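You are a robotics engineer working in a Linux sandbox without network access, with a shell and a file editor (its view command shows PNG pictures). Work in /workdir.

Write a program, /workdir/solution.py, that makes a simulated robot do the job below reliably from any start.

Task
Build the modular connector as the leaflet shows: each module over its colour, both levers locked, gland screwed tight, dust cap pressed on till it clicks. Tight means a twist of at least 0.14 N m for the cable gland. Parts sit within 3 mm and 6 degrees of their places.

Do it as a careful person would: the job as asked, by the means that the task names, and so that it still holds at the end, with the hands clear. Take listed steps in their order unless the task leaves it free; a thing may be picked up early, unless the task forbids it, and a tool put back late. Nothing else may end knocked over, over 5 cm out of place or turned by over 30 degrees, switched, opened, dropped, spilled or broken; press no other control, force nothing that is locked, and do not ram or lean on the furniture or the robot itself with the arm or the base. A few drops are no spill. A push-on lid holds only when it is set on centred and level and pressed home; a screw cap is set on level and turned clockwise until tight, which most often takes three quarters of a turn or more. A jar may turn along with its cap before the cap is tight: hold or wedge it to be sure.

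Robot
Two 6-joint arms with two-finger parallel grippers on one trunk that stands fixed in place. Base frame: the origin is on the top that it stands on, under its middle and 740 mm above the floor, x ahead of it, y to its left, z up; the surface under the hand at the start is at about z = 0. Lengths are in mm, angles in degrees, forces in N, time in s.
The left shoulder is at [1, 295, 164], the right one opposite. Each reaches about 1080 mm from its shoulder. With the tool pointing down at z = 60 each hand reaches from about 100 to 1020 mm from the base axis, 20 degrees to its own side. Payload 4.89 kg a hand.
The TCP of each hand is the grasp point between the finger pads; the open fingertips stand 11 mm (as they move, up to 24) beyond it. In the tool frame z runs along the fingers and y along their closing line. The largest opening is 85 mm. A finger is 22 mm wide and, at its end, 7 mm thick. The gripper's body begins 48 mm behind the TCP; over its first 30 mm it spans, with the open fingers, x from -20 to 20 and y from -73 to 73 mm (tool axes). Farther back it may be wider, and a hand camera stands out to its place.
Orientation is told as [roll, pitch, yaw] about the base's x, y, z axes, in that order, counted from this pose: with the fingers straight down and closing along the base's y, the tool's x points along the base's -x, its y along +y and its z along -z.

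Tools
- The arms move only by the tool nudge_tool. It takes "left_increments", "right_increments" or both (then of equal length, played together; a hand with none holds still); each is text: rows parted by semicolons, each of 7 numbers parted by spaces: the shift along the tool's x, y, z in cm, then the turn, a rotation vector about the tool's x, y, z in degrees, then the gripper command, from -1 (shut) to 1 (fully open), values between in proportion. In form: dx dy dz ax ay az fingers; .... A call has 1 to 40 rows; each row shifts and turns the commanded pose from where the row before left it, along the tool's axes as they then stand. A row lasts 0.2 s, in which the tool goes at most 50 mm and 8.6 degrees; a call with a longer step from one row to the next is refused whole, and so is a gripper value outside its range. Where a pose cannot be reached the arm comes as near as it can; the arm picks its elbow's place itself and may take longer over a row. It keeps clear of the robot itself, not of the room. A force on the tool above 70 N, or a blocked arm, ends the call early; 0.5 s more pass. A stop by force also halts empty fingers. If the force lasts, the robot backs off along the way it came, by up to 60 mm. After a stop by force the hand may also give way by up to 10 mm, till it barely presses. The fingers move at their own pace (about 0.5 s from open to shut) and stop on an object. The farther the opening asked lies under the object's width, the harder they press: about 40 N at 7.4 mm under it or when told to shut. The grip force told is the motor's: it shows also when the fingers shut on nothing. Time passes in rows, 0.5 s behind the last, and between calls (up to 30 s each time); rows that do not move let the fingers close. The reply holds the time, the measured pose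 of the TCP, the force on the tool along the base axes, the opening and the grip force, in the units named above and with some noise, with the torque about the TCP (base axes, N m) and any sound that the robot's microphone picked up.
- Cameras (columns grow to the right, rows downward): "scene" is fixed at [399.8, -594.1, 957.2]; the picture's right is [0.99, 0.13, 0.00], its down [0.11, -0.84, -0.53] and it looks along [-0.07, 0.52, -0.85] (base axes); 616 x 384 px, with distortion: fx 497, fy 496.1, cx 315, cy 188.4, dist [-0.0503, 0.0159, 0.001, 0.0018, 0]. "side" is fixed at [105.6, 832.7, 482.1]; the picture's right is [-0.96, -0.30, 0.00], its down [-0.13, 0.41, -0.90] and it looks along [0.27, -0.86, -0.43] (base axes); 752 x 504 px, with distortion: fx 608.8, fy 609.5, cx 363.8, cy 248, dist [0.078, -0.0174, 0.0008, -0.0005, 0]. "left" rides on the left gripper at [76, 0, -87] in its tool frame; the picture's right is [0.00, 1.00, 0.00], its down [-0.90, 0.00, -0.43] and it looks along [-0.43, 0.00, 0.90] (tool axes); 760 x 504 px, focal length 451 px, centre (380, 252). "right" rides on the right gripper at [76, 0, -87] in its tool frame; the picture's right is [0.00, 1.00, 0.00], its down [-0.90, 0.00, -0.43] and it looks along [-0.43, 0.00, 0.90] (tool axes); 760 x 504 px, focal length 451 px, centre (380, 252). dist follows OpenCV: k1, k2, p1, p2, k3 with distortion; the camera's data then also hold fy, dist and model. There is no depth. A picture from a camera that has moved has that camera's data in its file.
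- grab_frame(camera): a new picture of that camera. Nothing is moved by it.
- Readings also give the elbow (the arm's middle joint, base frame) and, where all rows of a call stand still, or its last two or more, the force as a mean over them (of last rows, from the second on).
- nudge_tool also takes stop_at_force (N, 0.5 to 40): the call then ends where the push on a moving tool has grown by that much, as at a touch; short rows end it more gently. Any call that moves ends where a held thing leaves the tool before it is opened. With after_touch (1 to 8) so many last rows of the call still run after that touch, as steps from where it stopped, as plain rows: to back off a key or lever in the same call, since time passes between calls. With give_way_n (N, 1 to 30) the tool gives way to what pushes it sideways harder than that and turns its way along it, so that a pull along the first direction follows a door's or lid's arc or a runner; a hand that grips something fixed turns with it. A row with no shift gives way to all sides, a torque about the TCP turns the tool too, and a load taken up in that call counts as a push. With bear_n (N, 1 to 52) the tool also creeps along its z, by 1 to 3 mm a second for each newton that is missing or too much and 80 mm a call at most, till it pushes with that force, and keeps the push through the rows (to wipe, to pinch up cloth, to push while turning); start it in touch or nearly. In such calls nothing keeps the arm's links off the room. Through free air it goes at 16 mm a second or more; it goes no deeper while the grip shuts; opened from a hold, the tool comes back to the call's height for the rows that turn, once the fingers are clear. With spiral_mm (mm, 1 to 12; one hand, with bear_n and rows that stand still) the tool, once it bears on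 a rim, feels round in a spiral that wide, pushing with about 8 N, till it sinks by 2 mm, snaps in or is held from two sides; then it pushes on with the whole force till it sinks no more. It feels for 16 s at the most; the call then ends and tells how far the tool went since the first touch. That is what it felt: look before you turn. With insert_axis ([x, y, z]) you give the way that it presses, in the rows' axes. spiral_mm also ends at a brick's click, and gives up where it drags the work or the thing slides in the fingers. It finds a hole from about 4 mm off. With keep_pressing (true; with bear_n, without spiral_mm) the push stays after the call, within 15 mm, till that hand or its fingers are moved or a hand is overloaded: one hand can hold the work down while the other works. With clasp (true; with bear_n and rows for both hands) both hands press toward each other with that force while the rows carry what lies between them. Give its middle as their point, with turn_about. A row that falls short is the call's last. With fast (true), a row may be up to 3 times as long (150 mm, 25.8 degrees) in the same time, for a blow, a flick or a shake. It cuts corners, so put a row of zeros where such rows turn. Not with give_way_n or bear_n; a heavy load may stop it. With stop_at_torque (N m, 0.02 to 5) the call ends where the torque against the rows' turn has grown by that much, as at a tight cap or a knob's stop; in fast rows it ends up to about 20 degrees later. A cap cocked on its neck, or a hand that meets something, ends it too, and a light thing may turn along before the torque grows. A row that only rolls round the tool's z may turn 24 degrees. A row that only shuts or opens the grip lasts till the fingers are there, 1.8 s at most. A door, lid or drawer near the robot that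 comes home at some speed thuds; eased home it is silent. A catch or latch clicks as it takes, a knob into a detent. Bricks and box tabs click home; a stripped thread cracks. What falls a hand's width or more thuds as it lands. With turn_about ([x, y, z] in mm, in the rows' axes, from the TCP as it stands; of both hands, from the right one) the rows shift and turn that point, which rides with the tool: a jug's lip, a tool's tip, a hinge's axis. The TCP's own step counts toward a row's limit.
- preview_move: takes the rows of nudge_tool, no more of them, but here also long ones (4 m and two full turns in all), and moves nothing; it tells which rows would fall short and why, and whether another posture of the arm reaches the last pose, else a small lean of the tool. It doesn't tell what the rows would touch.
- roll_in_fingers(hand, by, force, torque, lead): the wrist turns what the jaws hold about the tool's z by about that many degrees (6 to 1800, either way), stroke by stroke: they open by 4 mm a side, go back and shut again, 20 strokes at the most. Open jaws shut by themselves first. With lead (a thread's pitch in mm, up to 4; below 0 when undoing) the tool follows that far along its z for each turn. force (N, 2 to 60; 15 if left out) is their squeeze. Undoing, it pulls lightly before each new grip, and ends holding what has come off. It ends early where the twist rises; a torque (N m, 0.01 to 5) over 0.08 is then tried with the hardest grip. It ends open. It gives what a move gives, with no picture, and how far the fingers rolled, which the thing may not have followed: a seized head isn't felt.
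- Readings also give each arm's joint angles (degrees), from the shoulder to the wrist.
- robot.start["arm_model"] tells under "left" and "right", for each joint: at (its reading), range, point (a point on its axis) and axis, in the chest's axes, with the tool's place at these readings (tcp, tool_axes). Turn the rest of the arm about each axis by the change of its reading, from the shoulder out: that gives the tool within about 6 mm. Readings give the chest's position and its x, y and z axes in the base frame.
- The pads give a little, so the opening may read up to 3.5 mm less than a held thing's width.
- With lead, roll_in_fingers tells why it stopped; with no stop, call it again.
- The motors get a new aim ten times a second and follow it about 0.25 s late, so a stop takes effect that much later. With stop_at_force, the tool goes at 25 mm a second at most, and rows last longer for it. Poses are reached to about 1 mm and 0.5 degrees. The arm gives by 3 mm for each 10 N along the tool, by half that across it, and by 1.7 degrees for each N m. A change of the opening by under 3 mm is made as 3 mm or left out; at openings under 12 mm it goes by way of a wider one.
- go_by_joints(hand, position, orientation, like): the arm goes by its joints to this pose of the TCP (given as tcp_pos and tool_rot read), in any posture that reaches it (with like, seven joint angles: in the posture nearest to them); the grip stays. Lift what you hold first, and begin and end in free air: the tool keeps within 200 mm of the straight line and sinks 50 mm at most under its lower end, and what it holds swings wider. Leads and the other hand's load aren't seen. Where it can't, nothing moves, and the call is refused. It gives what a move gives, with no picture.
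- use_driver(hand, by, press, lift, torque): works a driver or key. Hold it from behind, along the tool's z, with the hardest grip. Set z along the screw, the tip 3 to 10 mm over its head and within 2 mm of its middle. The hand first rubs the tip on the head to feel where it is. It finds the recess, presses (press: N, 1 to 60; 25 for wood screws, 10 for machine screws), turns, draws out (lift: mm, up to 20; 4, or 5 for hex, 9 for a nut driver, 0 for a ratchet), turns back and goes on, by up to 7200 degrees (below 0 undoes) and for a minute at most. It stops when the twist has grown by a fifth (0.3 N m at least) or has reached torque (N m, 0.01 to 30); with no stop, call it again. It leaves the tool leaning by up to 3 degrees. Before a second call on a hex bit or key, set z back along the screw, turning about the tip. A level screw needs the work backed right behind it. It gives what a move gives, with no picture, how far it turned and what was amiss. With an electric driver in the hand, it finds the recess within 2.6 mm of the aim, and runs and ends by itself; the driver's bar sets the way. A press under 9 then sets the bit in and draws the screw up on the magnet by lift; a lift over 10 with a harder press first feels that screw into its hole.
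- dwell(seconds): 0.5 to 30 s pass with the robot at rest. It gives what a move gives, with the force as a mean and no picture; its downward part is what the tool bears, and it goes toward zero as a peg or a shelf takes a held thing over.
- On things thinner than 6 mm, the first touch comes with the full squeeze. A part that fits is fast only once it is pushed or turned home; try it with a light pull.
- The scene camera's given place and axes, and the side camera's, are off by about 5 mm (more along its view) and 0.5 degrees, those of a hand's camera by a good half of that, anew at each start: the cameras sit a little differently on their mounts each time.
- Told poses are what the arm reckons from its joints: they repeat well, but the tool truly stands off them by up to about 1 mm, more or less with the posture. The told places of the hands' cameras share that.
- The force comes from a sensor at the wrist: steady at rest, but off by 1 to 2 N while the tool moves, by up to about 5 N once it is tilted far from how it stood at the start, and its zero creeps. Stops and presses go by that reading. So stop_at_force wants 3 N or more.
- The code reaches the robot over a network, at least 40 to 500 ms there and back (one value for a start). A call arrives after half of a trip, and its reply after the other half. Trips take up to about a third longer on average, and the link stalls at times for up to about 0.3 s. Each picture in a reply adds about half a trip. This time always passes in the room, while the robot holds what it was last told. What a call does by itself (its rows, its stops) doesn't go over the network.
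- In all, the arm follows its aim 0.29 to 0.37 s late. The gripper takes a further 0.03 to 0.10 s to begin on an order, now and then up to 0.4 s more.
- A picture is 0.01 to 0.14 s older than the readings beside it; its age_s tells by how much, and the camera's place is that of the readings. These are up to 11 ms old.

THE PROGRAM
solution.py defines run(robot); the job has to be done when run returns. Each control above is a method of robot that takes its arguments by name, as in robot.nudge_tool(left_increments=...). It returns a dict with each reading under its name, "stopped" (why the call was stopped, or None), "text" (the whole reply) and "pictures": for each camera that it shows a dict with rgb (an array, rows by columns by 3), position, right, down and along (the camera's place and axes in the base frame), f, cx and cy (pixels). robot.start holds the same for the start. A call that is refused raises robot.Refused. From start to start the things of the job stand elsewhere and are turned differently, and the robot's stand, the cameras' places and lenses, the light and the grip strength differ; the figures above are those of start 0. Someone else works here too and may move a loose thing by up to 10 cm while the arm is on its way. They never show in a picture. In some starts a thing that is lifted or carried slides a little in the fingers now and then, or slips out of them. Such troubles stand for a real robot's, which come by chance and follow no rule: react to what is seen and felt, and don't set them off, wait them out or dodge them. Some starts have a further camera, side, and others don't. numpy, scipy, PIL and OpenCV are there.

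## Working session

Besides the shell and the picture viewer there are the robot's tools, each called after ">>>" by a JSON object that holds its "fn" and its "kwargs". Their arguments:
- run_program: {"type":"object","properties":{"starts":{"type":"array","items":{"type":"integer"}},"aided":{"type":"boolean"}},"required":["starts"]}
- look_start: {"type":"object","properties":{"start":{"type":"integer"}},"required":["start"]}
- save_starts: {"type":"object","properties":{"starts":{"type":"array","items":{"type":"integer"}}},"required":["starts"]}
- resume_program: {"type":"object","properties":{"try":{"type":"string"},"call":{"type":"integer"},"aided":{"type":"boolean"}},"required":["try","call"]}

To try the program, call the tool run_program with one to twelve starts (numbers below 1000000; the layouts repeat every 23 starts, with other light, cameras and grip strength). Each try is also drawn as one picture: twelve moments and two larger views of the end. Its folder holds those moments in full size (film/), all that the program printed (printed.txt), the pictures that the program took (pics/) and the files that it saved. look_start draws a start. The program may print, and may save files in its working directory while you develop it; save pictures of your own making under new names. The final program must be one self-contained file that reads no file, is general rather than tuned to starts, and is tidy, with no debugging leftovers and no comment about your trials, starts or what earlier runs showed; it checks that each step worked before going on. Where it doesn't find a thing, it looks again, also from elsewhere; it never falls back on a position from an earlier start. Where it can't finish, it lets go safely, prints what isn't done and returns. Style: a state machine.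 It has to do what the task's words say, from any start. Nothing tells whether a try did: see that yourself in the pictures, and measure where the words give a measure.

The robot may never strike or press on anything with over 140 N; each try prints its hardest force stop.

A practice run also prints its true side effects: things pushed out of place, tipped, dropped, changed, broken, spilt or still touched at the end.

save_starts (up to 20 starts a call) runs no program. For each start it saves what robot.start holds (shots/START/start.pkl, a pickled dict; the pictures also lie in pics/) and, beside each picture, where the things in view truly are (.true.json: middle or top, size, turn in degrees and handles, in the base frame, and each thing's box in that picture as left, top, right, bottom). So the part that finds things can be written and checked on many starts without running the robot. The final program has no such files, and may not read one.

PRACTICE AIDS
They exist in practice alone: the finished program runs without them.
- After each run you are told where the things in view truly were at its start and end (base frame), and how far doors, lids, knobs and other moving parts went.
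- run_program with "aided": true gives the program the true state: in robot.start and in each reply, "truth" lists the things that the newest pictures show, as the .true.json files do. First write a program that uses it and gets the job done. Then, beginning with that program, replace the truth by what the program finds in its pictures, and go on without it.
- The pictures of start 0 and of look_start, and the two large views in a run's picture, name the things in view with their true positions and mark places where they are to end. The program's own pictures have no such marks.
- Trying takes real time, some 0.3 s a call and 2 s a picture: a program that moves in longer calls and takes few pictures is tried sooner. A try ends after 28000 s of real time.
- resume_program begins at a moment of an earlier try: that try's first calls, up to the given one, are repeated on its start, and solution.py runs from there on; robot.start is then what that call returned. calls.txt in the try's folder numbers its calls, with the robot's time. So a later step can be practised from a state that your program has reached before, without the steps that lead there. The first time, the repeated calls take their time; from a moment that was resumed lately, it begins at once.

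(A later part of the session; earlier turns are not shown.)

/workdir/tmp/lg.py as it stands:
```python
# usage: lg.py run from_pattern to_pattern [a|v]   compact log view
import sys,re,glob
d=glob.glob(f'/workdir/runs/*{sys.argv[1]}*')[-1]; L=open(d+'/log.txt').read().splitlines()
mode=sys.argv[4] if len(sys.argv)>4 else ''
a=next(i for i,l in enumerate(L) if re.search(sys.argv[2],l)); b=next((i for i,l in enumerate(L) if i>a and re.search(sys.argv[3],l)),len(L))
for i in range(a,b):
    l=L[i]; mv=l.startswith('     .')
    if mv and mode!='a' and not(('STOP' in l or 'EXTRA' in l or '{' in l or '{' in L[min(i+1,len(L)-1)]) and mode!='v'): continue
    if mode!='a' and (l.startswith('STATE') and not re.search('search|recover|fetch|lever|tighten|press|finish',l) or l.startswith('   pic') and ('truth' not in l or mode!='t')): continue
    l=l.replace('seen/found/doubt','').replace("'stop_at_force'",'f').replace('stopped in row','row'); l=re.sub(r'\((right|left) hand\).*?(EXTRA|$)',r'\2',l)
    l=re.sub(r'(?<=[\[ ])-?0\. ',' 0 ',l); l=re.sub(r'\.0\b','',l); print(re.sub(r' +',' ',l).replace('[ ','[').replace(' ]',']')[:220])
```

>>> {"fn": "run_program", "kwargs": {"starts": [200,201,202,203,204,205,206,207,208,209,210,211], "aided": false}}

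```text
start 200: the program ran to its end; ended at 1084 s after 785 calls; force stops 0; side effects: none; picture: runs/049_start200/film.png
truly, at the start (base frame, mm): base housing middle [259.0, -25.0, 17.0], turned -79.0 degrees; module frame middle [173.0, 153.0, 13.0], turned -99.0 degrees; guide pin middle [375.0, -60.0, 29.0], turned -90.0 degrees; guide bush middle [375.0, -100.0, 25.0], turned -90.0 degrees; power module middle [386.0, -170.0, 18.0], turned -79.0 degrees; pin module middle [242.0, -194.0, 18.0], turned -75.0 degrees; air module middle [322.0, -222.0, 18.0], turned -102.0 degrees; signal module middle [219.0, -317.0, 18.0], turned -113.0 degrees; control module middle [441.0, -255.0, 18.0], turned -102.0 degrees; earth module middle [181.0, -237.0, 18.0], turned -76.0 degrees; profile gasket middle [306.0, 163.0, 11.0], turned -1.0 degrees; connector hood middle [451.0, 252.0, 29.0], turned -80.0 degrees; cable gland middle [176.0, 362.0, 23.0], turned -77.0 degrees; dust cap middle [337.0, 53.0, 7.0], turned -58.0 degrees; parts carton middle [695.0, -420.0, 75.0], turned -92.0 degrees; leaflet middle [619.0, 70.0, 133.0], turned -88.0 degrees
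truly, at the end (base frame, mm): base housing middle [221.0, -36.0, 17.0], turned -79.0 degrees; module frame middle [221.0, -36.0, 37.0], turned -80.0 degrees; guide pin middle [211.0, 22.0, 55.0], turned -80.0 degrees; guide bush middle [232.0, -94.0, 51.0], turned -79.0 degrees; power module middle [214.0, 6.0, 47.0], turned -80.0 degrees; pin module middle [217.0, -11.0, 47.0], turned -80.0 degrees; air module middle [220.0, -28.0, 47.0], turned -80.0 degrees; signal module middle [223.0, -45.0, 47.0], turned -80.0 degrees; control module middle [226.0, -62.0, 47.0], turned -80.0 degrees; earth module middle [229.0, -79.0, 47.0], turned -80.0 degrees; profile gasket middle [221.0, -37.0, 37.0], turned -80.0 degrees; connector hood middle [221.0, -37.0, 69.0], turned -80.0 degrees; cable gland middle [221.0, -37.0, 112.0], turned 80.0 degrees; dust cap middle [221.0, -37.0, 135.0], turned 99.0 degrees; gasket rest middle [306.0, 163.0, 4.0], turned -1.0 degrees; left locking lever middle [207.0, 34.0, 48.0], turned to 52.0 degrees (shut 0.0, open 52.0)
truly, parts that move: right locking lever turns from 0 (shut) to 52 (open) degrees: -0 at the start, -0 to 52 on the way, 52 at the end; left locking lever turns from 0 (shut) to 52 (open) degrees: -0 at the start, -0 to 52 on the way, 52 at the end
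The connector is built.

start 201: the program ran to its end; ended at 1443 s after 1190 calls; force stops 0; side effects: none; picture: runs/049_start201/film.png
truly, at the start (base frame, mm): base housing middle [248.0, -60.0, 17.0], turned -120.0 degrees; module frame middle [177.0, 290.0, 13.0], turned -76.0 degrees; guide pin middle [375.0, -60.0, 29.0], turned -90.0 degrees; guide bush middle [375.0, -100.0, 25.0], turned -90.0 degrees; power module middle [361.0, -184.0, 18.0], turned -94.0 degrees; pin module middle [255.0, -193.0, 18.0], turned -101.0 degrees; air module middle [424.0, -306.0, 18.0], turned -60.0 degrees; signal module middle [365.0, -304.0, 18.0], turned -104.0 degrees; control module middle [438.0, -231.0, 18.0], turned -123.0 degrees; earth module middle [368.0, -260.0, 18.0], turned -90.0 degrees; profile gasket middle [208.0, 146.0, 11.0], turned 32.0 degrees; connector hood middle [425.0, 263.0, 29.0], turned -74.0 degrees; cable gland middle [380.0, 406.0, 23.0], turned -75.0 degrees; dust cap middle [370.0, 25.0, 7.0], turned -78.0 degrees; leaflet middle [636.0, 47.0, 133.0], turned -74.0 degrees; parts carton middle [695.0, -420.0, 75.0], turned -92.0 degrees
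truly, at the end (base frame, mm): base housing middle [248.0, -60.0, 17.0], turned -120.0 degrees; module frame middle [248.0, -61.0, 37.0], turned -120.0 degrees; guide pin middle [277.0, -10.0, 55.0], turned -109.0 degrees; guide bush middle [218.0, -112.0, 51.0], turned -120.0 degrees; power module middle [269.0, -24.0, 47.0], turned -120.0 degrees; pin module middle [261.0, -39.0, 47.0], turned -120.0 degrees; air module middle [252.0, -54.0, 47.0], turned -120.0 degrees; signal module middle [243.0, -69.0, 47.0], turned -120.0 degrees; control module middle [235.0, -84.0, 47.0], turned -120.0 degrees; earth module middle [226.0, -99.0, 47.0], turned -120.0 degrees; profile gasket middle [248.0, -62.0, 37.0], turned 60.0 degrees; connector hood middle [482.0, 231.0, 29.0], turned -107.0 degrees; cable gland middle [380.0, 406.0, 23.0], turned -75.0 degrees; dust cap middle [370.0, 25.0, 7.0], turned -78.0 degrees; right locking lever middle [205.0, -134.0, 16.0], turned to -0.0 degrees (shut 0.0, open 52.0); left locking lever middle [291.0, 13.0, 16.0], turned to -0.0 degrees (shut 0.0, open 52.0)
truly, parts that move: right locking lever turns from 0 (shut) to 52 (open) degrees: -0 at the start, -0 to -0 on the way, -0 at the end; left locking lever turns from 0 (shut) to 52 (open) degrees: -0 at the start, -0 to -0 on the way, -0 at the end
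Stopped because it is nowhere to be seen. Not done: hood, cable gland, dust cap, a lever, a lever.

start 202: the program ran to its end; ended at 747 s after 521 calls; force stops 0; side effects: none; picture: runs/049_start202/film.png
truly, at the start (base frame, mm): base housing middle [245.0, -83.0, 17.0], turned -72.0 degrees; module frame middle [283.0, 269.0, 13.0], turned -81.0 degrees; guide pin middle [375.0, -60.0, 29.0], turned -90.0 degrees; guide bush middle [375.0, -100.0, 25.0], turned -90.0 degrees; power module middle [436.0, -143.0, 18.0], turned -84.0 degrees; pin module middle [379.0, -188.0, 18.0], turned -110.0 degrees; air module middle [484.0, -209.0, 18.0], turned -89.0 degrees; signal module middle [229.0, -353.0, 18.0], turned -76.0 degrees; control module middle [419.0, -286.0, 18.0], turned -83.0 degrees; earth module middle [190.0, -244.0, 18.0], turned -112.0 degrees; profile gasket middle [233.0, 107.0, 11.0], turned 20.0 degrees; connector hood middle [382.0, 239.0, 29.0], turned -77.0 degrees; cable gland middle [394.0, 402.0, 23.0], turned -90.0 degrees; dust cap middle [427.0, -72.0, 7.0], turned -78.0 degrees; parts carton middle [695.0, -420.0, 75.0], turned -92.0 degrees; leaflet middle [654.0, -20.0, 133.0], turned -101.0 degrees
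truly, at the end (base frame, mm): base housing middle [244.0, -86.0, 17.0], turned -73.0 degrees; module frame middle [244.0, -86.0, 37.0], turned -74.0 degrees; guide pin middle [227.0, -30.0, 55.0], turned -73.0 degrees; guide bush middle [261.0, -143.0, 51.0], turned -74.0 degrees; power module middle [232.0, -45.0, 47.0], turned -74.0 degrees; pin module middle [237.0, -61.0, 47.0], turned -74.0 degrees; air module middle [242.0, -78.0, 47.0], turned -74.0 degrees; signal module middle [246.0, -94.0, 47.0], turned -74.0 degrees; control module middle [251.0, -112.0, 47.0], turned -74.0 degrees; earth module middle [257.0, -128.0, 47.0], turned -73.0 degrees; profile gasket middle [245.0, -86.0, 37.0], turned 106.0 degrees; connector hood middle [244.0, -86.0, 69.0], turned -74.0 degrees; cable gland middle [244.0, -86.0, 112.0], turned 165.0 degrees; dust cap middle [244.0, -86.0, 135.0], turned 172.0 degrees; right locking lever middle [265.0, -155.0, 48.0], turned to 52.0 degrees (shut 0.0, open 52.0); left locking lever middle [223.0, -18.0, 48.0], turned to 51.9 degrees (shut 0.0, open 52.0)
truly, parts that move: right locking lever turns from 0 (shut) to 52 (open) degrees: -0 at the start, -0 to 52 on the way, 52 at the end; left locking lever turns from 0 (shut) to 52 (open) degrees: -0 at the start, -0 to 52 on the way, 51.9 at the end
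The connector is built.

start 203: the program ran to its end; ended at 1180 s after 722 calls; force stops 0; side effects: none; picture: runs/049_start203/film.png
truly, at the start (base frame, mm): base housing middle [239.0, -61.0, 17.0], turned -60.0 degrees; module frame middle [230.0, 244.0, 13.0], turned -82.0 degrees; guide pin middle [375.0, -60.0, 29.0], turned -90.0 degrees; guide bush middle [375.0, -100.0, 25.0], turned -90.0 degrees; power module middle [455.0, -131.0, 18.0], turned -67.0 degrees; pin module middle [329.0, -181.0, 18.0], turned -69.0 degrees; air module middle [434.0, -271.0, 18.0], turned -125.0 degrees; signal module middle [242.0, -197.0, 18.0], turned -73.0 degrees; control module middle [450.0, -205.0, 18.0], turned -115.0 degrees; earth module middle [271.0, -299.0, 18.0], turned -109.0 degrees; profile gasket middle [249.0, 87.0, 11.0], turned -10.0 degrees; connector hood middle [394.0, 244.0, 29.0], turned -62.0 degrees; cable gland middle [216.0, 378.0, 23.0], turned -73.0 degrees; dust cap middle [383.0, 70.0, 7.0], turned -61.0 degrees; parts carton middle [695.0, -420.0, 75.0], turned -92.0 degrees; leaflet middle [650.0, -2.0, 133.0], turned -85.0 degrees
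truly, at the end (base frame, mm): base housing middle [239.0, -62.0, 17.0], turned -60.0 degrees; module frame middle [240.0, -62.0, 37.0], turned -60.0 degrees; guide pin middle [210.0, -11.0, 55.0], turned -59.0 degrees; guide bush middle [269.0, -113.0, 51.0], turned -60.0 degrees; power module middle [218.0, -25.0, 47.0], turned -60.0 degrees; pin module middle [227.0, -40.0, 47.0], turned -60.0 degrees; air module middle [236.0, -55.0, 47.0], turned -60.0 degrees; signal module middle [244.0, -70.0, 47.0], turned -60.0 degrees; control module middle [253.0, -85.0, 47.0], turned -60.0 degrees; earth module middle [262.0, -99.0, 47.0], turned -60.0 degrees; profile gasket middle [240.0, -61.0, 37.0], turned -60.0 degrees; connector hood middle [240.0, -61.0, 69.0], turned -60.0 degrees; cable gland middle [240.0, -61.0, 112.0], turned -170.0 degrees; dust cap middle [240.0, -61.0, 135.0], turned -167.0 degrees; right locking lever middle [275.0, -124.0, 48.0], turned to 52.0 degrees (shut 0.0, open 52.0); left locking lever middle [203.0, 0.0, 48.0], turned to 52.0 degrees (shut 0.0, open 52.0)
truly, parts that move: right locking lever turns from 0 (shut) to 52 (open) degrees: -0 at the start, -0 to 52 on the way, 52 at the end; left locking lever turns from 0 (shut) to 52 (open) degrees: -0 at the start, -0 to 52 on the way, 52 at the end
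The connector is built.

start 204: the program ran to its end; ended at 945 s after 525 calls; force stops 0; side effects: none; picture: runs/049_start204/film.png
truly, at the start (base frame, mm): base housing middle [290.0, -68.0, 17.0], turned -74.0 degrees; module frame middle [203.0, 265.0, 13.0], turned -62.0 degrees; guide pin middle [375.0, -60.0, 29.0], turned -90.0 degrees; guide bush middle [375.0, -100.0, 25.0], turned -90.0 degrees; power module middle [428.0, -130.0, 18.0], turned -116.0 degrees; pin module middle [290.0, -187.0, 18.0], turned -104.0 degrees; air module middle [478.0, -201.0, 18.0], turned -94.0 degrees; signal module middle [316.0, -309.0, 18.0], turned -78.0 degrees; control module middle [357.0, -220.0, 18.0], turned -61.0 degrees; earth module middle [353.0, -271.0, 18.0], turned -94.0 degrees; profile gasket middle [264.0, 85.0, 11.0], turned 20.0 degrees; connector hood middle [414.0, 256.0, 29.0], turned -106.0 degrees; cable gland middle [410.0, 372.0, 23.0], turned -118.0 degrees; dust cap middle [390.0, 55.0, 7.0], turned -93.0 degrees; parts carton middle [695.0, -420.0, 75.0], turned -92.0 degrees; leaflet middle [658.0, -22.0, 133.0], turned -84.0 degrees
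truly, at the end (base frame, mm): base housing middle [294.0, -66.0, 17.0], turned -75.0 degrees; module frame middle [295.0, -66.0, 37.0], turned -75.0 degrees; guide pin middle [279.0, -9.0, 55.0], turned -75.0 degrees; guide bush middle [310.0, -123.0, 51.0], turned -75.0 degrees; power module middle [283.0, -24.0, 47.0], turned -75.0 degrees; pin module middle [287.0, -41.0, 47.0], turned -75.0 degrees; air module middle [293.0, -58.0, 47.0], turned -75.0 degrees; signal module middle [297.0, -74.0, 47.0], turned -75.0 degrees; control module middle [301.0, -91.0, 47.0], turned -75.0 degrees; earth module middle [306.0, -108.0, 47.0], turned -75.0 degrees; profile gasket middle [295.0, -66.0, 37.0], turned 105.0 degrees; connector hood middle [295.0, -66.0, 69.0], turned -75.0 degrees; cable gland middle [295.0, -66.0, 112.0], turned 134.0 degrees; dust cap middle [295.0, -66.0, 135.0], turned 156.0 degrees; right locking lever middle [313.0, -135.0, 48.0], turned to 52.0 degrees (shut 0.0, open 52.0); left locking lever middle [275.0, 4.0, 48.0], turned to 52.0 degrees (shut 0.0, open 52.0)
truly, parts that move: right locking lever turns from 0 (shut) to 52 (open) degrees: -0 at the start, -0 to 52 on the way, 52 at the end; left locking lever turns from 0 (shut) to 52 (open) degrees: -0 at the start, -0 to 52 on the way, 52 at the end
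The connector is built.

start 205: the program ran to its end; ended at 759 s after 517 calls; force stops 0; side effects: none; picture: runs/049_start205/film.png
truly, at the start (base frame, mm): base housing middle [282.0, -77.0, 17.0], turned -77.0 degrees; module frame middle [247.0, 300.0, 13.0], turned -94.0 degrees; guide pin middle [375.0, -60.0, 29.0], turned -90.0 degrees; guide bush middle [375.0, -100.0, 25.0], turned -90.0 degrees; power module middle [462.0, -92.0, 18.0], turned -90.0 degrees; pin module middle [184.0, -133.0, 18.0], turned -62.0 degrees; air module middle [436.0, -294.0, 18.0], turned -70.0 degrees; signal module middle [437.0, -181.0, 18.0], turned -99.0 degrees; control module middle [338.0, -311.0, 18.0], turned -54.0 degrees; earth module middle [363.0, -181.0, 18.0], turned -118.0 degrees; profile gasket middle [392.0, 114.0, 11.0], turned 36.0 degrees; connector hood middle [420.0, 272.0, 29.0], turned -76.0 degrees; cable gland middle [309.0, 263.0, 23.0], turned -95.0 degrees; dust cap middle [281.0, 116.0, 7.0], turned -60.0 degrees; leaflet middle [653.0, -8.0, 133.0], turned -90.0 degrees; parts carton middle [695.0, -420.0, 75.0], turned -92.0 degrees
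truly, at the end (base frame, mm): base housing middle [286.0, -78.0, 17.0], turned -77.0 degrees; module frame middle [286.0, -79.0, 37.0], turned -77.0 degrees; guide pin middle [273.0, -21.0, 55.0], turned -64.0 degrees; guide bush middle [300.0, -136.0, 51.0], turned -77.0 degrees; power module middle [277.0, -37.0, 47.0], turned -77.0 degrees; pin module middle [280.0, -53.0, 47.0], turned -78.0 degrees; air module middle [285.0, -70.0, 47.0], turned -77.0 degrees; signal module middle [288.0, -87.0, 47.0], turned -77.0 degrees; control module middle [292.0, -104.0, 47.0], turned -77.0 degrees; earth module middle [296.0, -121.0, 47.0], turned -77.0 degrees; profile gasket middle [287.0, -78.0, 37.0], turned 103.0 degrees; connector hood middle [286.0, -78.0, 69.0], turned -78.0 degrees; cable gland middle [286.0, -78.0, 112.0], turned 153.0 degrees; dust cap middle [286.0, -78.0, 135.0], turned -172.0 degrees; right locking lever middle [302.0, -148.0, 48.0], turned to 52.0 degrees (shut 0.0, open 52.0); left locking lever middle [270.0, -8.0, 48.0], turned to 52.0 degrees (shut 0.0, open 52.0)
truly, parts that move: right locking lever turns from 0 (shut) to 52 (open) degrees: -0 at the start, -0 to 52 on the way, 52 at the end; left locking lever turns from 0 (shut) to 52 (open) degrees: -0 at the start, -0 to 52 on the way, 52 at the end
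The connector is built.

start 206: the program ran to its end; ended at 836 s after 605 calls; force stops 0; side effects: none; picture: runs/049_start206/film.png
truly, at the start (base frame, mm): base housing middle [256.0, -25.0, 17.0], turned -87.0 degrees; module frame middle [191.0, 231.0, 13.0], turned -125.0 degrees; guide pin middle [375.0, -60.0, 29.0], turned -90.0 degrees; guide bush middle [375.0, -100.0, 25.0], turned -90.0 degrees; power module middle [321.0, -145.0, 18.0], turned -64.0 degrees; pin module middle [305.0, -208.0, 18.0], turned -59.0 degrees; air module middle [369.0, -350.0, 18.0], turned -126.0 degrees; signal module middle [220.0, -329.0, 18.0], turned -69.0 degrees; control module middle [390.0, -281.0, 18.0], turned -102.0 degrees; earth module middle [220.0, -187.0, 18.0], turned -129.0 degrees; profile gasket middle [383.0, 132.0, 11.0], turned 2.0 degrees; connector hood middle [391.0, 267.0, 29.0], turned -82.0 degrees; cable gland middle [358.0, 376.0, 23.0], turned -92.0 degrees; dust cap middle [318.0, 35.0, 7.0], turned -55.0 degrees; leaflet middle [655.0, -6.0, 133.0], turned -111.0 degrees; gasket rest middle [383.0, 132.0, 4.0], turned 2.0 degrees
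truly, at the end (base frame, mm): base housing middle [258.0, -25.0, 17.0], turned -87.0 degrees; module frame middle [259.0, -26.0, 37.0], turned -87.0 degrees; guide pin middle [256.0, 34.0, 55.0], turned -87.0 degrees; guide bush middle [262.0, -85.0, 51.0], turned -87.0 degrees; power module middle [256.0, 18.0, 47.0], turned -87.0 degrees; pin module middle [257.0, 1.0, 47.0], turned -87.0 degrees; air module middle [258.0, -17.0, 47.0], turned -87.0 degrees; signal module middle [259.0, -34.0, 47.0], turned -87.0 degrees; control module middle [260.0, -52.0, 47.0], turned -87.0 degrees; earth module middle [261.0, -69.0, 47.0], turned -87.0 degrees; profile gasket middle [259.0, -25.0, 37.0], turned -87.0 degrees; connector hood middle [259.0, -25.0, 69.0], turned 93.0 degrees; cable gland middle [259.0, -25.0, 112.0], turned 169.0 degrees; dust cap middle [259.0, -25.0, 135.0], turned -159.0 degrees; right locking lever middle [262.0, -97.0, 48.0], turned to 52.0 degrees (shut 0.0, open 52.0); left locking lever middle [254.0, 46.0, 48.0], turned to 52.0 degrees (shut 0.0, open 52.0)
truly, parts that move: right locking lever turns from 0 (shut) to 52 (open) degrees: -0 at the start, -0 to 52 on the way, 52 at the end; left locking lever turns from 0 (shut) to 52 (open) degrees: -0 at the start, -0 to 52 on the way, 52 at the end
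The connector is built.

start 207: the program ran to its end; ended at 832 s after 560 calls; force stops 0; side effects: none; picture: runs/049_start207/film.png
truly, at the start (base frame, mm): base housing middle [238.0, -80.0, 17.0], turned -64.0 degrees; module frame middle [275.0, 238.0, 13.0], turned -96.0 degrees; guide pin middle [375.0, -60.0, 29.0], turned -90.0 degrees; guide bush middle [375.0, -100.0, 25.0], turned -90.0 degrees; power module middle [381.0, -190.0, 18.0], turned -110.0 degrees; pin module middle [240.0, -255.0, 18.0], turned -104.0 degrees; air module middle [242.0, -341.0, 18.0], turned -83.0 degrees; signal module middle [177.0, -339.0, 18.0], turned -58.0 degrees; control module middle [306.0, -308.0, 18.0], turned -86.0 degrees; earth module middle [355.0, -244.0, 18.0], turned -89.0 degrees; profile gasket middle [304.0, 118.0, 11.0], turned -10.0 degrees; connector hood middle [421.0, 249.0, 29.0], turned -68.0 degrees; cable gland middle [258.0, 354.0, 23.0], turned -65.0 degrees; dust cap middle [336.0, 26.0, 7.0], turned -87.0 degrees; leaflet middle [641.0, -18.0, 133.0], turned -103.0 degrees; parts carton middle [695.0, -420.0, 75.0], turned -92.0 degrees
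truly, at the end (base frame, mm): base housing middle [241.0, -80.0, 17.0], turned -64.0 degrees; module frame middle [241.0, -81.0, 37.0], turned -64.0 degrees; guide pin middle [215.0, -27.0, 55.0], turned -64.0 degrees; guide bush middle [267.0, -134.0, 51.0], turned -65.0 degrees; power module middle [223.0, -42.0, 47.0], turned -64.0 degrees; pin module middle [230.0, -57.0, 47.0], turned -64.0 degrees; air module middle [238.0, -73.0, 47.0], turned -64.0 degrees; control module middle [252.0, -104.0, 47.0], turned -64.0 degrees; earth module middle [260.0, -120.0, 47.0], turned -64.0 degrees; profile gasket middle [241.0, -80.0, 37.0], turned -64.0 degrees; connector hood middle [242.0, -81.0, 69.0], turned -65.0 degrees; cable gland middle [242.0, -81.0, 112.0], turned -169.0 degrees; dust cap middle [242.0, -81.0, 135.0], turned 165.0 degrees; right locking lever middle [272.0, -145.0, 48.0], turned to 52.0 degrees (shut 0.0, open 52.0); left locking lever middle [210.0, -16.0, 48.0], turned to 52.0 degrees (shut 0.0, open 52.0); leaflet middle [641.0, -18.0, 133.0], turned -103.0 degrees
truly, parts that move: right locking lever turns from 0 (shut) to 52 (open) degrees: -0 at the start, -0 to 52 on the way, 52 at the end; left locking lever turns from 0 (shut) to 52 (open) degrees: -0 at the start, -0 to 52 on the way, 52 at the end
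The connector is built.

start 208: the program ran to its end; ended at 846 s after 523 calls; force stops 0; side effects: none; picture: runs/049_start208/film.png
truly, at the start (base frame, mm): base housing middle [254.0, -72.0, 17.0], turned -76.0 degrees; module frame middle [228.0, 260.0, 13.0], turned -105.0 degrees; guide pin middle [375.0, -60.0, 29.0], turned -90.0 degrees; guide bush middle [375.0, -100.0, 25.0], turned -90.0 degrees; power module middle [408.0, -172.0, 18.0], turned -62.0 degrees; pin module middle [164.0, -135.0, 18.0], turned -107.0 degrees; air module middle [370.0, -346.0, 18.0], turned -98.0 degrees; signal module middle [237.0, -258.0, 18.0], turned -100.0 degrees; control module middle [401.0, -250.0, 18.0], turned -81.0 degrees; earth module middle [273.0, -195.0, 18.0], turned -61.0 degrees; profile gasket middle [333.0, 107.0, 11.0], turned 0.0 degrees; connector hood middle [391.0, 249.0, 29.0], turned -104.0 degrees; cable gland middle [227.0, 380.0, 23.0], turned -121.0 degrees; dust cap middle [428.0, -47.0, 7.0], turned -63.0 degrees; parts carton middle [695.0, -420.0, 75.0], turned -92.0 degrees; leaflet middle [633.0, 17.0, 133.0], turned -76.0 degrees
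truly, at the end (base frame, mm): base housing middle [259.0, -73.0, 17.0], turned -75.0 degrees; module frame middle [260.0, -73.0, 37.0], turned -75.0 degrees; guide pin middle [244.0, -16.0, 55.0], turned -74.0 degrees; guide bush middle [275.0, -130.0, 51.0], turned -74.0 degrees; power module middle [248.0, -32.0, 47.0], turned -75.0 degrees; pin module middle [253.0, -48.0, 47.0], turned -75.0 degrees; air module middle [257.0, -65.0, 47.0], turned -75.0 degrees; signal module middle [261.0, -81.0, 47.0], turned -75.0 degrees; control module middle [266.0, -98.0, 47.0], turned -75.0 degrees; earth module middle [271.0, -115.0, 47.0], turned -74.0 degrees; profile gasket middle [259.0, -73.0, 37.0], turned -75.0 degrees; connector hood middle [260.0, -72.0, 69.0], turned -75.0 degrees; cable gland middle [260.0, -72.0, 112.0], turned 135.0 degrees; dust cap middle [260.0, -72.0, 135.0], turned -173.0 degrees; right locking lever middle [278.0, -142.0, 48.0], turned to 52.0 degrees (shut 0.0, open 52.0); left locking lever middle [240.0, -4.0, 48.0], turned to 52.0 degrees (shut 0.0, open 52.0)
truly, parts that move: right locking lever turns from 0 (shut) to 52 (open) degrees: -0 at the start, -0 to 52 on the way, 52 at the end; left locking lever turns from 0 (shut) to 52 (open) degrees: -0 at the start, -0 to 52 on the way, 52 at the end
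The connector is built.

start 209: the program ran to its end; ended at 1249 s after 1314 calls; force stops 0; side effects: none; picture: runs/049_start209/film.png
truly, at the start (base frame, mm): base housing middle [241.0, -99.0, 17.0], turned -68.0 degrees; module frame middle [233.0, 246.0, 13.0], turned -82.0 degrees; guide pin middle [375.0, -60.0, 29.0], turned -90.0 degrees; guide bush middle [375.0, -100.0, 25.0], turned -90.0 degrees; power module middle [452.0, -154.0, 18.0], turned -81.0 degrees; pin module middle [335.0, -198.0, 18.0], turned -106.0 degrees; air module middle [377.0, -341.0, 18.0], turned -101.0 degrees; signal module middle [290.0, -310.0, 18.0], turned -84.0 degrees; control module middle [459.0, -217.0, 18.0], turned -93.0 degrees; earth module middle [280.0, -249.0, 18.0], turned -92.0 degrees; profile gasket middle [201.0, 80.0, 11.0], turned -12.0 degrees; connector hood middle [411.0, 287.0, 29.0], turned -73.0 degrees; cable gland middle [208.0, 376.0, 23.0], turned -92.0 degrees; dust cap middle [331.0, 52.0, 7.0], turned -100.0 degrees; parts carton middle [695.0, -420.0, 75.0], turned -92.0 degrees; leaflet middle [631.0, 10.0, 133.0], turned -98.0 degrees
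truly, at the end (base frame, mm): base housing middle [239.0, -99.0, 17.0], turned -69.0 degrees; module frame middle [240.0, -99.0, 37.0], turned -69.0 degrees; guide pin middle [219.0, -44.0, 55.0], turned -91.0 degrees; guide bush middle [262.0, -154.0, 51.0], turned -69.0 degrees; power module middle [224.0, -58.0, 47.0], turned -68.0 degrees; pin module middle [230.0, -74.0, 47.0], turned -69.0 degrees; air module middle [237.0, -91.0, 47.0], turned -68.0 degrees; signal module middle [243.0, -107.0, 47.0], turned -69.0 degrees; control module middle [249.0, -123.0, 47.0], turned -69.0 degrees; earth module middle [256.0, -139.0, 47.0], turned -68.0 degrees; profile gasket middle [240.0, -99.0, 37.0], turned -69.0 degrees; connector hood middle [494.0, 250.0, 29.0], turned -98.0 degrees; cable gland middle [208.0, 376.0, 23.0], turned -92.0 degrees; dust cap middle [331.0, 52.0, 7.0], turned -100.0 degrees; right locking lever middle [271.0, -178.0, 16.0], turned to -0.0 degrees (shut 0.0, open 52.0); left locking lever middle [208.0, -19.0, 16.0], turned to -0.0 degrees (shut 0.0, open 52.0)
truly, parts that move: right locking lever turns from 0 (shut) to 52 (open) degrees: -0 at the start, -0 to -0 on the way, -0 at the end; left locking lever turns from 0 (shut) to 52 (open) degrees: -0 at the start, -0 to -0 on the way, -0 at the end
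Stopped because it is nowhere to be seen. Not done: hood, cable gland, dust cap, a lever, a lever.

start 210: the program ran to its end; ended at 774 s after 525 calls; force stops 0; side effects: none; picture: runs/049_start210/film.png
truly, at the start (base frame, mm): base housing middle [231.0, -64.0, 17.0], turned -82.0 degrees; module frame middle [159.0, 246.0, 13.0], turned -107.0 degrees; guide pin middle [375.0, -60.0, 29.0], turned -90.0 degrees; guide bush middle [375.0, -100.0, 25.0], turned -90.0 degrees; power module middle [411.0, -186.0, 18.0], turned -128.0 degrees; pin module middle [312.0, -154.0, 18.0], turned -102.0 degrees; air module middle [399.0, -320.0, 18.0], turned -117.0 degrees; signal module middle [270.0, -296.0, 18.0], turned -96.0 degrees; control module middle [391.0, -263.0, 18.0], turned -64.0 degrees; earth module middle [279.0, -235.0, 18.0], turned -118.0 degrees; profile gasket middle [410.0, 99.0, 11.0], turned 9.0 degrees; connector hood middle [397.0, 291.0, 29.0], turned -70.0 degrees; cable gland middle [309.0, 307.0, 23.0], turned -95.0 degrees; dust cap middle [453.0, -46.0, 7.0], turned -53.0 degrees; leaflet middle [636.0, 7.0, 133.0], turned -86.0 degrees; parts carton middle [695.0, -420.0, 75.0], turned -92.0 degrees
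truly, at the end (base frame, mm): base housing middle [232.0, -64.0, 17.0], turned -82.0 degrees; guide pin middle [225.0, -4.0, 55.0], turned -82.0 degrees; guide bush middle [240.0, -122.0, 51.0], turned -82.0 degrees; power module middle [226.0, -20.0, 47.0], turned -82.0 degrees; pin module middle [229.0, -37.0, 47.0], turned -82.0 degrees; air module middle [231.0, -55.0, 47.0], turned -83.0 degrees; signal module middle [233.0, -72.0, 47.0], turned -83.0 degrees; control module middle [235.0, -89.0, 47.0], turned -83.0 degrees; earth module middle [237.0, -107.0, 47.0], turned -82.0 degrees; profile gasket middle [232.0, -63.0, 37.0], turned 97.0 degrees; connector hood middle [232.0, -63.0, 69.0], turned -83.0 degrees; cable gland middle [232.0, -63.0, 112.0], turned 159.0 degrees; dust cap middle [232.0, -63.0, 135.0], turned -158.0 degrees; right locking lever middle [242.0, -135.0, 48.0], turned to 52.0 degrees (shut 0.0, open 52.0); left locking lever middle [223.0, 7.0, 48.0], turned to 52.0 degrees (shut 0.0, open 52.0); leaflet middle [636.0, 7.0, 133.0], turned -86.0 degrees
truly, parts that move: right locking lever turns from 0 (shut) to 52 (open) degrees: -0 at the start, -0 to 52 on the way, 52 at the end; left locking lever turns from 0 (shut) to 52 (open) degrees: -0 at the start, -0 to 52 on the way, 52 at the end
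The connector is built.

start 211: the program ran to its end; ended at 746 s after 542 calls; force stops 0; side effects: none; picture: runs/049_start211/film.png
truly, at the start (base frame, mm): base housing middle [248.0, -97.0, 17.0], turned -115.0 degrees; module frame middle [170.0, 220.0, 13.0], turned -91.0 degrees; guide pin middle [375.0, -60.0, 29.0], turned -90.0 degrees; guide bush middle [375.0, -100.0, 25.0], turned -90.0 degrees; power module middle [433.0, -137.0, 18.0], turned -60.0 degrees; pin module middle [377.0, -158.0, 18.0], turned -90.0 degrees; air module middle [380.0, -219.0, 18.0], turned -77.0 degrees; signal module middle [316.0, -302.0, 18.0], turned -105.0 degrees; control module middle [437.0, -183.0, 18.0], turned -86.0 degrees; earth module middle [235.0, -295.0, 18.0], turned -116.0 degrees; profile gasket middle [233.0, 44.0, 11.0], turned 7.0 degrees; connector hood middle [399.0, 284.0, 29.0], turned -64.0 degrees; cable gland middle [299.0, 396.0, 23.0], turned -56.0 degrees; dust cap middle [350.0, 42.0, 7.0], turned -107.0 degrees; parts carton middle [695.0, -420.0, 75.0], turned -92.0 degrees; leaflet middle [650.0, -29.0, 133.0], turned -106.0 degrees
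truly, at the end (base frame, mm): base housing middle [253.0, -98.0, 17.0], turned -118.0 degrees; module frame middle [254.0, -98.0, 37.0], turned -119.0 degrees; guide pin middle [283.0, -46.0, 55.0], turned -119.0 degrees; guide bush middle [226.0, -150.0, 51.0], turned -118.0 degrees; power module middle [275.0, -60.0, 47.0], turned -119.0 degrees; pin module middle [267.0, -75.0, 47.0], turned -119.0 degrees; air module middle [258.0, -90.0, 47.0], turned -119.0 degrees; signal module middle [250.0, -105.0, 47.0], turned -118.0 degrees; control module middle [242.0, -120.0, 47.0], turned -119.0 degrees; earth module middle [234.0, -136.0, 47.0], turned -119.0 degrees; profile gasket middle [254.0, -97.0, 37.0], turned 62.0 degrees; connector hood middle [254.0, -97.0, 69.0], turned -119.0 degrees; cable gland middle [254.0, -97.0, 112.0], turned -173.0 degrees; dust cap middle [254.0, -97.0, 135.0], turned 141.0 degrees; right locking lever middle [219.0, -161.0, 48.0], turned to 52.0 degrees (shut 0.0, open 52.0); left locking lever middle [288.0, -35.0, 48.0], turned to 52.0 degrees (shut 0.0, open 52.0)
truly, parts that move: right locking lever turns from 0 (shut) to 52 (open) degrees: -0 at the start, -0 to 52 on the way, 52 at the end; left locking lever turns from 0 (shut) to 52 (open) degrees: -0 at the start, -0 to 52 on the way, 52 at the end
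The connector is built.
```

```bash
cd /workdir; python3 tmp/sm.py 049 | cut -c1-600; python3 tmp/lg.py 049_start201 'STATE locate:hood' 'STATE recover' | cut -c1-170 | head -40
```

```text
049_start200 fetch:cable gland x1; slide gasket 2.1; read_label: Setback('the colours on the base cannot be read'); read_label: Setback('the colours on the base cannot be read')
049_start201 slide black module 2.8; slide orange module 2.7; slide white module 3.6; slide gasket 5.0; aim:hood Setback('it slipped out of the fingers'); search:hood Setback('it is nowhere to be seen'); search:hood Setback('it is nowhere to be seen'); search:hood Setback('it is nowhere to be seen'); search:hood Setback('it is nowhere to be seen'); search:hood Setback('it is nowhere to be seen'); search:hood Setback('it is nowhere to be seen')
049_start202 
049_start203 grasp:yellow module x3; fetch:yellow module x1; grasp:hood x2; aim:yellow module Setback('it slipped out of the fingers'); aim:yellow module Setback('it slipped out of the fingers'); grasp:hood Setback('it slipped out of the fingers')
049_start204 
049_start205 fetch:green module x1; slide cable gland 1.5
049_start206 fetch:gasket x1; fetch:hood x1; grasp:hood x2; grasp:dust cap x2; fetch:dust cap x1; slide module frame 5.0; slide yellow module 5.4; grasp:hood Setback('it slipped out of the fingers')
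049_start207 fetch:white module x1
049_start208 
049_start209 aim:hood Setback('it slipped out of the fingers'); search:hood Setback('it is nowhere to be seen'); search:hood Setback('it is nowhere to be seen'); search:hood Setback('it is nowhere to be seen'); search:hood Setback('it is nowhere to be seen'); search:hood Setback('it is nowhere to be seen'); search:hood Setback('it is nowhere to be seen')
049_start210 fetch:orange module x1
049_start211 slide white module 3.1
 sight_part #71 d [0.39 0.52 0 0 0 0] at [424.75 262.96 0 -74.12] [1. 0.83 0.1]
 sight_part #72 d [-0.77 -0.18 0 0 0 -0.06] at [424.37 263.66 0 -74.18] [1. 0.78 0.07]
 . 342 502.1 r [424.6,263,85.6] [-0.1,-0.4,106.1] [0.2,0,0.1] T -0.01 w 68.5 0 
 . 343 504.5 r [424.6,263.1,50] [-0.1,-0.4,106.1] [0.4,-0.2,0.1] T 0 w 68.5 0.1 {f: 8} 
 sight_held #73 d [-0.01 -0.34 -0.17 0.06 0.19 -0.21] at [424.01 263.56 -0.17 -74.11] [0.77 0.62 0.3]
 . 348 510.9 r [387.3,133.7,153.5] [-0.1,-0.7,89.6] [0.1,0.3,-0.4] T -0.01 w 0 29 STOP row 5 EXTRA {'heard': 'thud'}
SETBACK aim:hood Setback('it slipped out of the fingers')
```

```bash
cd /workdir && python3 tmp/lg.py 049_start201 'STATE search:hood' 'SETBACK search' v | cut -c1-170 | head -20; python3 tmp/lg.py 049_start209 'STATE grasp:hood' 'SETBACK search' | cut -c1-170 | head -30; cat tmp/sv.py
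```

```text
STATE search:hood call 351 t 514.8
 traces [(0.34, 0, [481, 230, -107]), (0.34, 0, [481, 230, -107]), (0.23, 0, [474, 207, -107])]
 traces [(0.22, 0, [482, 231, -106]), (0.21, 0, [549, 168, -79]), (0.2, 0, [480, 222, -106])]
 traces [(0.33, 0, [534, 133, -79]), (0.33, 0, [535, 130, -79]), (0.31, 0, [531, 155, -79])]
 traces [(0.24, 0, [566, 139, -79]), (0.23, 0, [562, 161, -79]), (0.17, 0, [565, 168, -92])]
 traces [(0.28, 0, [543, 162, -79]), (0.28, 0, [482, 231, -106]), (0.27, 0, [545, 151, -79])]
 traces [(0.2, 0, [474, 209, -107]), (0.19, 0, [567, 161, -82]), (0.17, 0, [566, 172, -88])]
 traces [(0.23, 0, [549, 167, -79]), (0.22, 0, [483, 234, -106]), (0.2, 0, [482, 231, -106])]
 sight_part #72 d [0.92 0.07 0 0 0 0.11] at [411.35 286.8 0 -72.26] [1. 0.88 0.08]
 sight_part #73 d [0.05 0.18 0 0 0 0] at [411.54 286.8 0 -72.26] [1. 0.85 0.06]
 . 354 445.5 r [411.5,287,86] [0,-0.3,107.5] [-0.6,1,0.6] T 0.05 w 68.2 0.1 
 . 355 447.6 r [411.9,286.9,51] [0,-0.3,107.5] [-0.9,0.9,0.9] T 0.03 w 68.2 0.1 {f: 8} 
 sight_held #74 d [-0.13 0 0.77 -0.23 0.47 0.2] at [411.82 287.03 0.77 -72.3] [0.73 0.78 0.34]
 . 360 452.8 r [378.7,161.3,153.3] [-0.1,-0.4,109.1] [-0.2,0.6,0.5] T 0.02 w 0 23.4 STOP row 5 
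SETBACK aim:hood Setback('it slipped out of the fingers')
STATE recover:hood call 360 t 452.8
STATE search:hood call 363 t 455.9
 traces [(0.31, 0, [491, 230, -98]), (0.29, 0, [489, 219, -99]), (0.27, 0, [492, 239, -98])]
 traces [(0.28, 0, [494, 251, -98]), (0.28, 0, [492, 242, -98]), (0.23, 0, [490, 226, -98])]
 traces [(0.39, 0, [521, -98, -98]), (0.39, 0, [519, -117, -98]), (0.35, 0, [537, 51, -98])]
 traces [(0.24, 0, [540, -104, -98]), (0.23, 0, [568, -150, -97]), (0.23, 0, [567, -155, -98])]
 traces [(0.26, 0, [574, 89, -98]), (0.23, 0, [584, 87, -109]), (0.22, 0, [593, 81, -118])]
 traces [(0.22, 0, [494, 252, -98]), (0.21, 0, [494, 248, -99]), (0.21, 0, [489, 252, -98])]
 traces [(0.26, 0, [493, 243, -98]), (0.25, 0, [494, 251, -98]), (0.24, 0, [495, 261, -98])]
# usage: sv.py cols width run:n,n-m,tag ...
exec(open('/workdir/tmp/off.py').read())
ims=[]
for a in sys.argv[3:]:
    d,sel=a.split(':',1); R=recs(d)
    for s in sel.split(','):
        if s[0].isdigit(): ns=range(int(s.split('-')[0]),int(s.split('-')[-1])+1)
        else: ns=[n for n,r in R.items() if s in r['tag']]
        ims+=[label(cv2.imdecode(R[n]['pic']['png'],1),f"{d} #{n} {R[n]['tag']}") for n in ns if n in R]
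w=int(sys.argv[2]); tile(ims,int(sys.argv[1]),size=(w,w*504//760))
```

View /workdir/runs/049_start201/film.png

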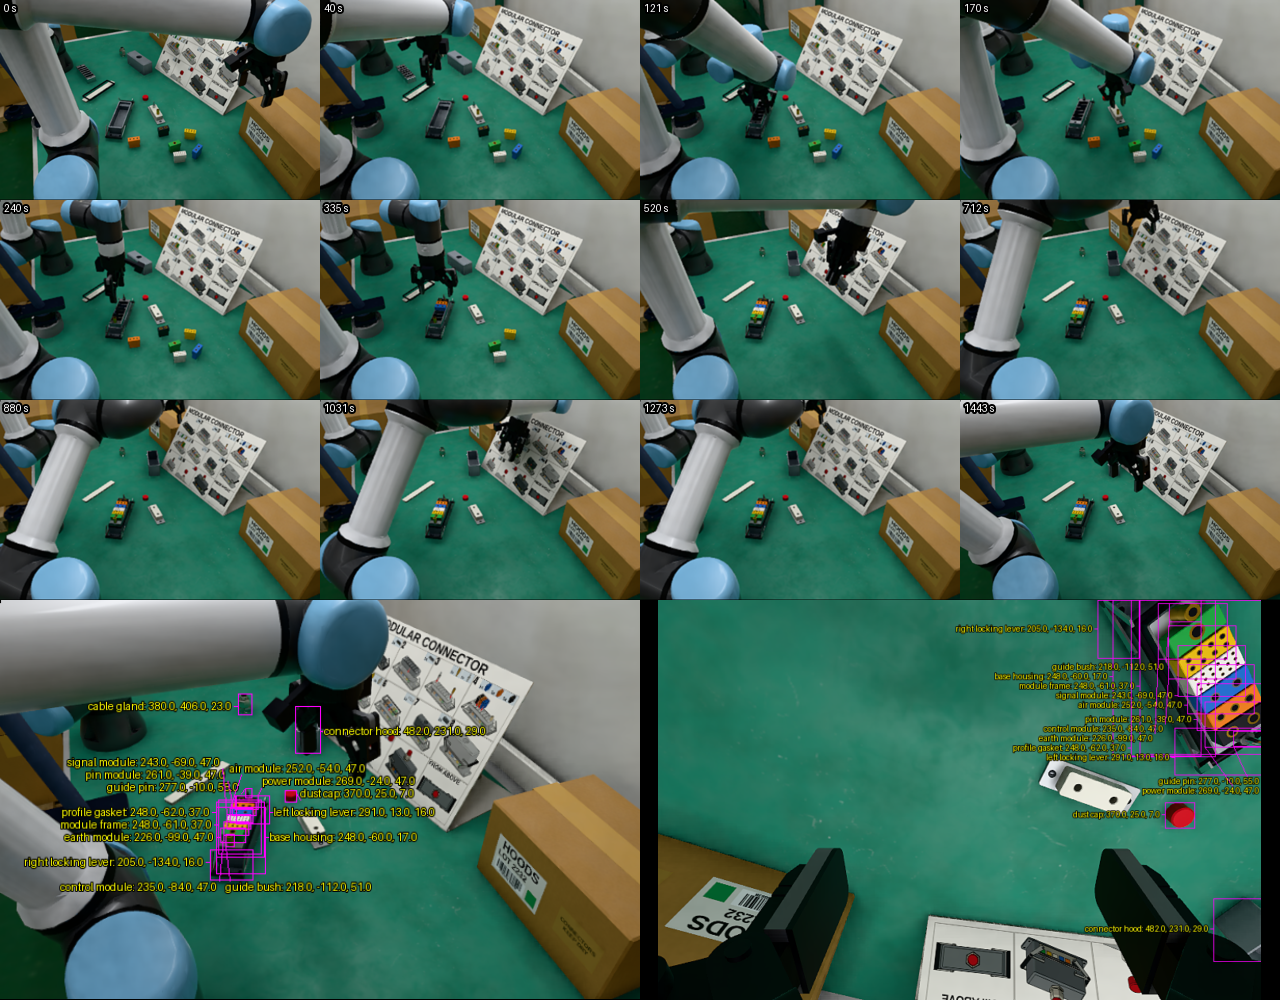

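```bash
cd /workdir && python3 tmp/sv.py 3 500 049_start201:74-76 049_start209:75-77; for r in 203 206; do python3 tmp/lg.py 049_start$r 'STATE grasp:hood' 'STATE insert:hood' | grep -v sight_ | cut -c1-150 | head -14; done
```

```text
 . 499 774.2 r [393.8,243.8,86.7] [0.4,-0.1,117.8] [0.1,0,-0.4] T -0.01 w 68.4 0.1 
 . 500 776.7 r [393.5,243.8,50.7] [0.3,-0.1,117.9] [0,0,0.1] T 0 w 68.4 0.1 {f: 8} 
 . 503 781.3 r [393.5,243.7,140.6] [0.2,-0.2,117.8] [0.1,0,-2] T -0.03 w 0 22.6 STOP row 5 
SETBACK grasp:hood Setback('it slipped out of the fingers')
STATE recover:hood call 503 t 781.3
STATE search:hood call 506 t 785.5
 traces [(0.83, 0, [393, 243, -61]), (0.6, 0, [393, 243, -61]), (0.36, 0, [396, 237, -61])]
 traces [(0.93, 0, [394, 243, -61]), (0.34, 0, [390, 250, -61]), (0.34, 0, [398, 235, -61])]
 . 550 842.5 r [393.9,243.2,86.9] [0.2,-0.2,118.6] [0.8,0.1,-0.3] T -0.02 w 68 0 
 . 551 845 r [393.6,242.9,50.2] [0.2,-0.2,118.6] [0.3,0.1,-0.7] T -0.02 w 68 0 {f: 8} 
 <genexpr> #121 d [0.15 0.05 0 0 0 0.11] at [236.84 -61.81 0 -59.83] [0.58 0.74 0.06]
 <genexpr> #121 d [0.15 0.05 0 0 0 0.11] at [236.84 -61.81 0 -59.83] [0.58 0.74 0.06]
 . 353 453.4 r [420.6,299,86.3] [-0.1,-0.4,7.4] [0.4,-0.2,-0.2] T 0.01 w 68.4 0.1 
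 . 354 455.6 r [420.8,299.5,49.8] [-0.1,-0.4,7.4] [0,0.5,0] T 0.01 w 68.4 0.1 {f: 8} 
 . 357 459.2 r [421.1,299.1,153.5] [0.3,0,7.4] [0.5,-0.1,-0.4] T 0 w 0 34.7 STOP row 5 
SETBACK grasp:hood Setback('it slipped out of the fingers')
STATE recover:hood call 357 t 459.2
STATE search:hood call 360 t 462.6
 traces [(0.89, 0, [421, 296, 1]), (0.57, 0, [421, 296, 1]), (0.55, 0, [421, 296, 1])]
 traces [(0.91, 0, [421, 296, 1]), (0.33, 0, [426, 296, 1]), (0.33, 0, [414, 296, 1])]
 . 407 503.4 r [420.8,296.5,86.6] [0,0,-178.9] [0.4,0.6,0.1] T 0.01 w 68.1 0.2 
 . 408 505.6 r [420.7,296.5,49.2] [0,0,-178.9] [0.1,0.1,0] T 0.02 w 68.1 0 {f: 8} 
 <genexpr> #88 d [-0.26 0 0 0 0 -0.03] at [255.5 -25.53 0 -86.71] [0.57 0.76 0.06]
 <genexpr> #88 d [-0.26 -0.01 0 0 0 -0.02] at [255.49 -25.53 0 -86.71] [0.57 0.76 0.06]
```

View /workdir/tmp/m.png

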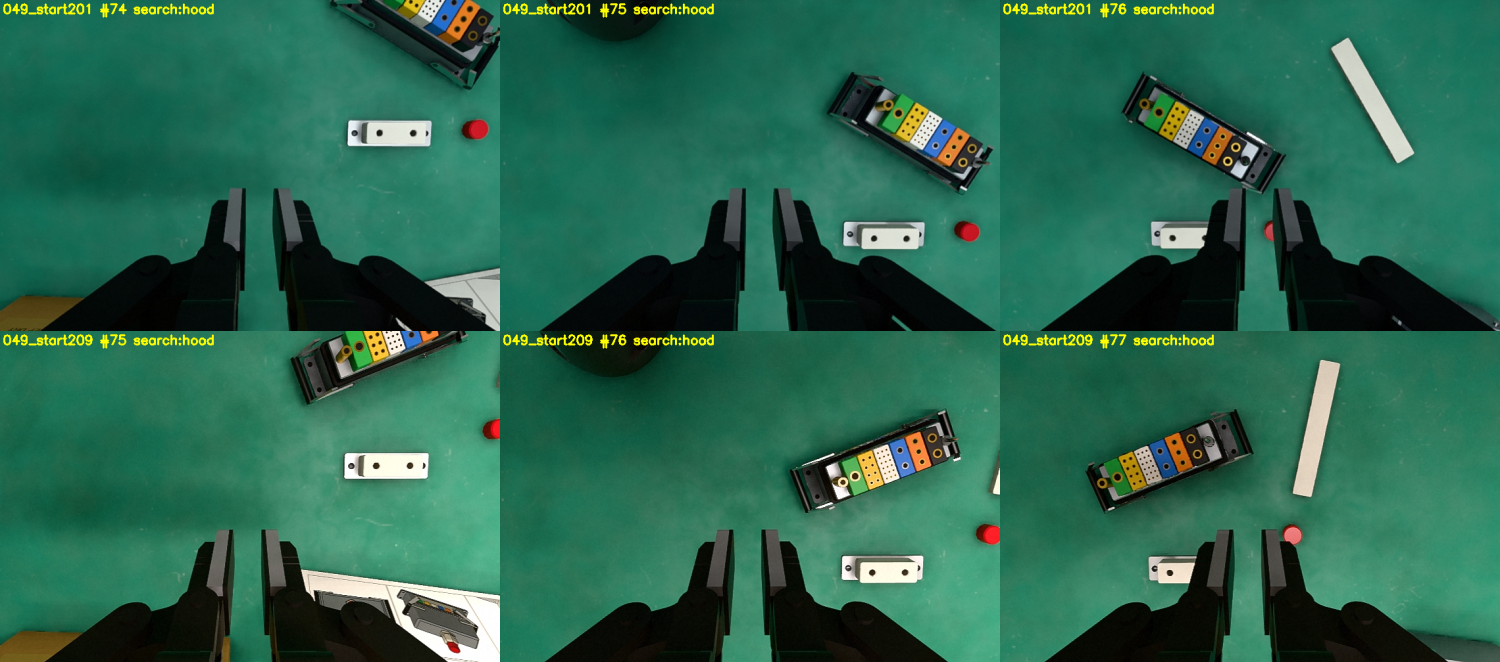

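```bash
cd /workdir && python3 tmp/sv.py 3 500 049_start201:80-82 049_start209:90-95
```

```text
(no output)
```

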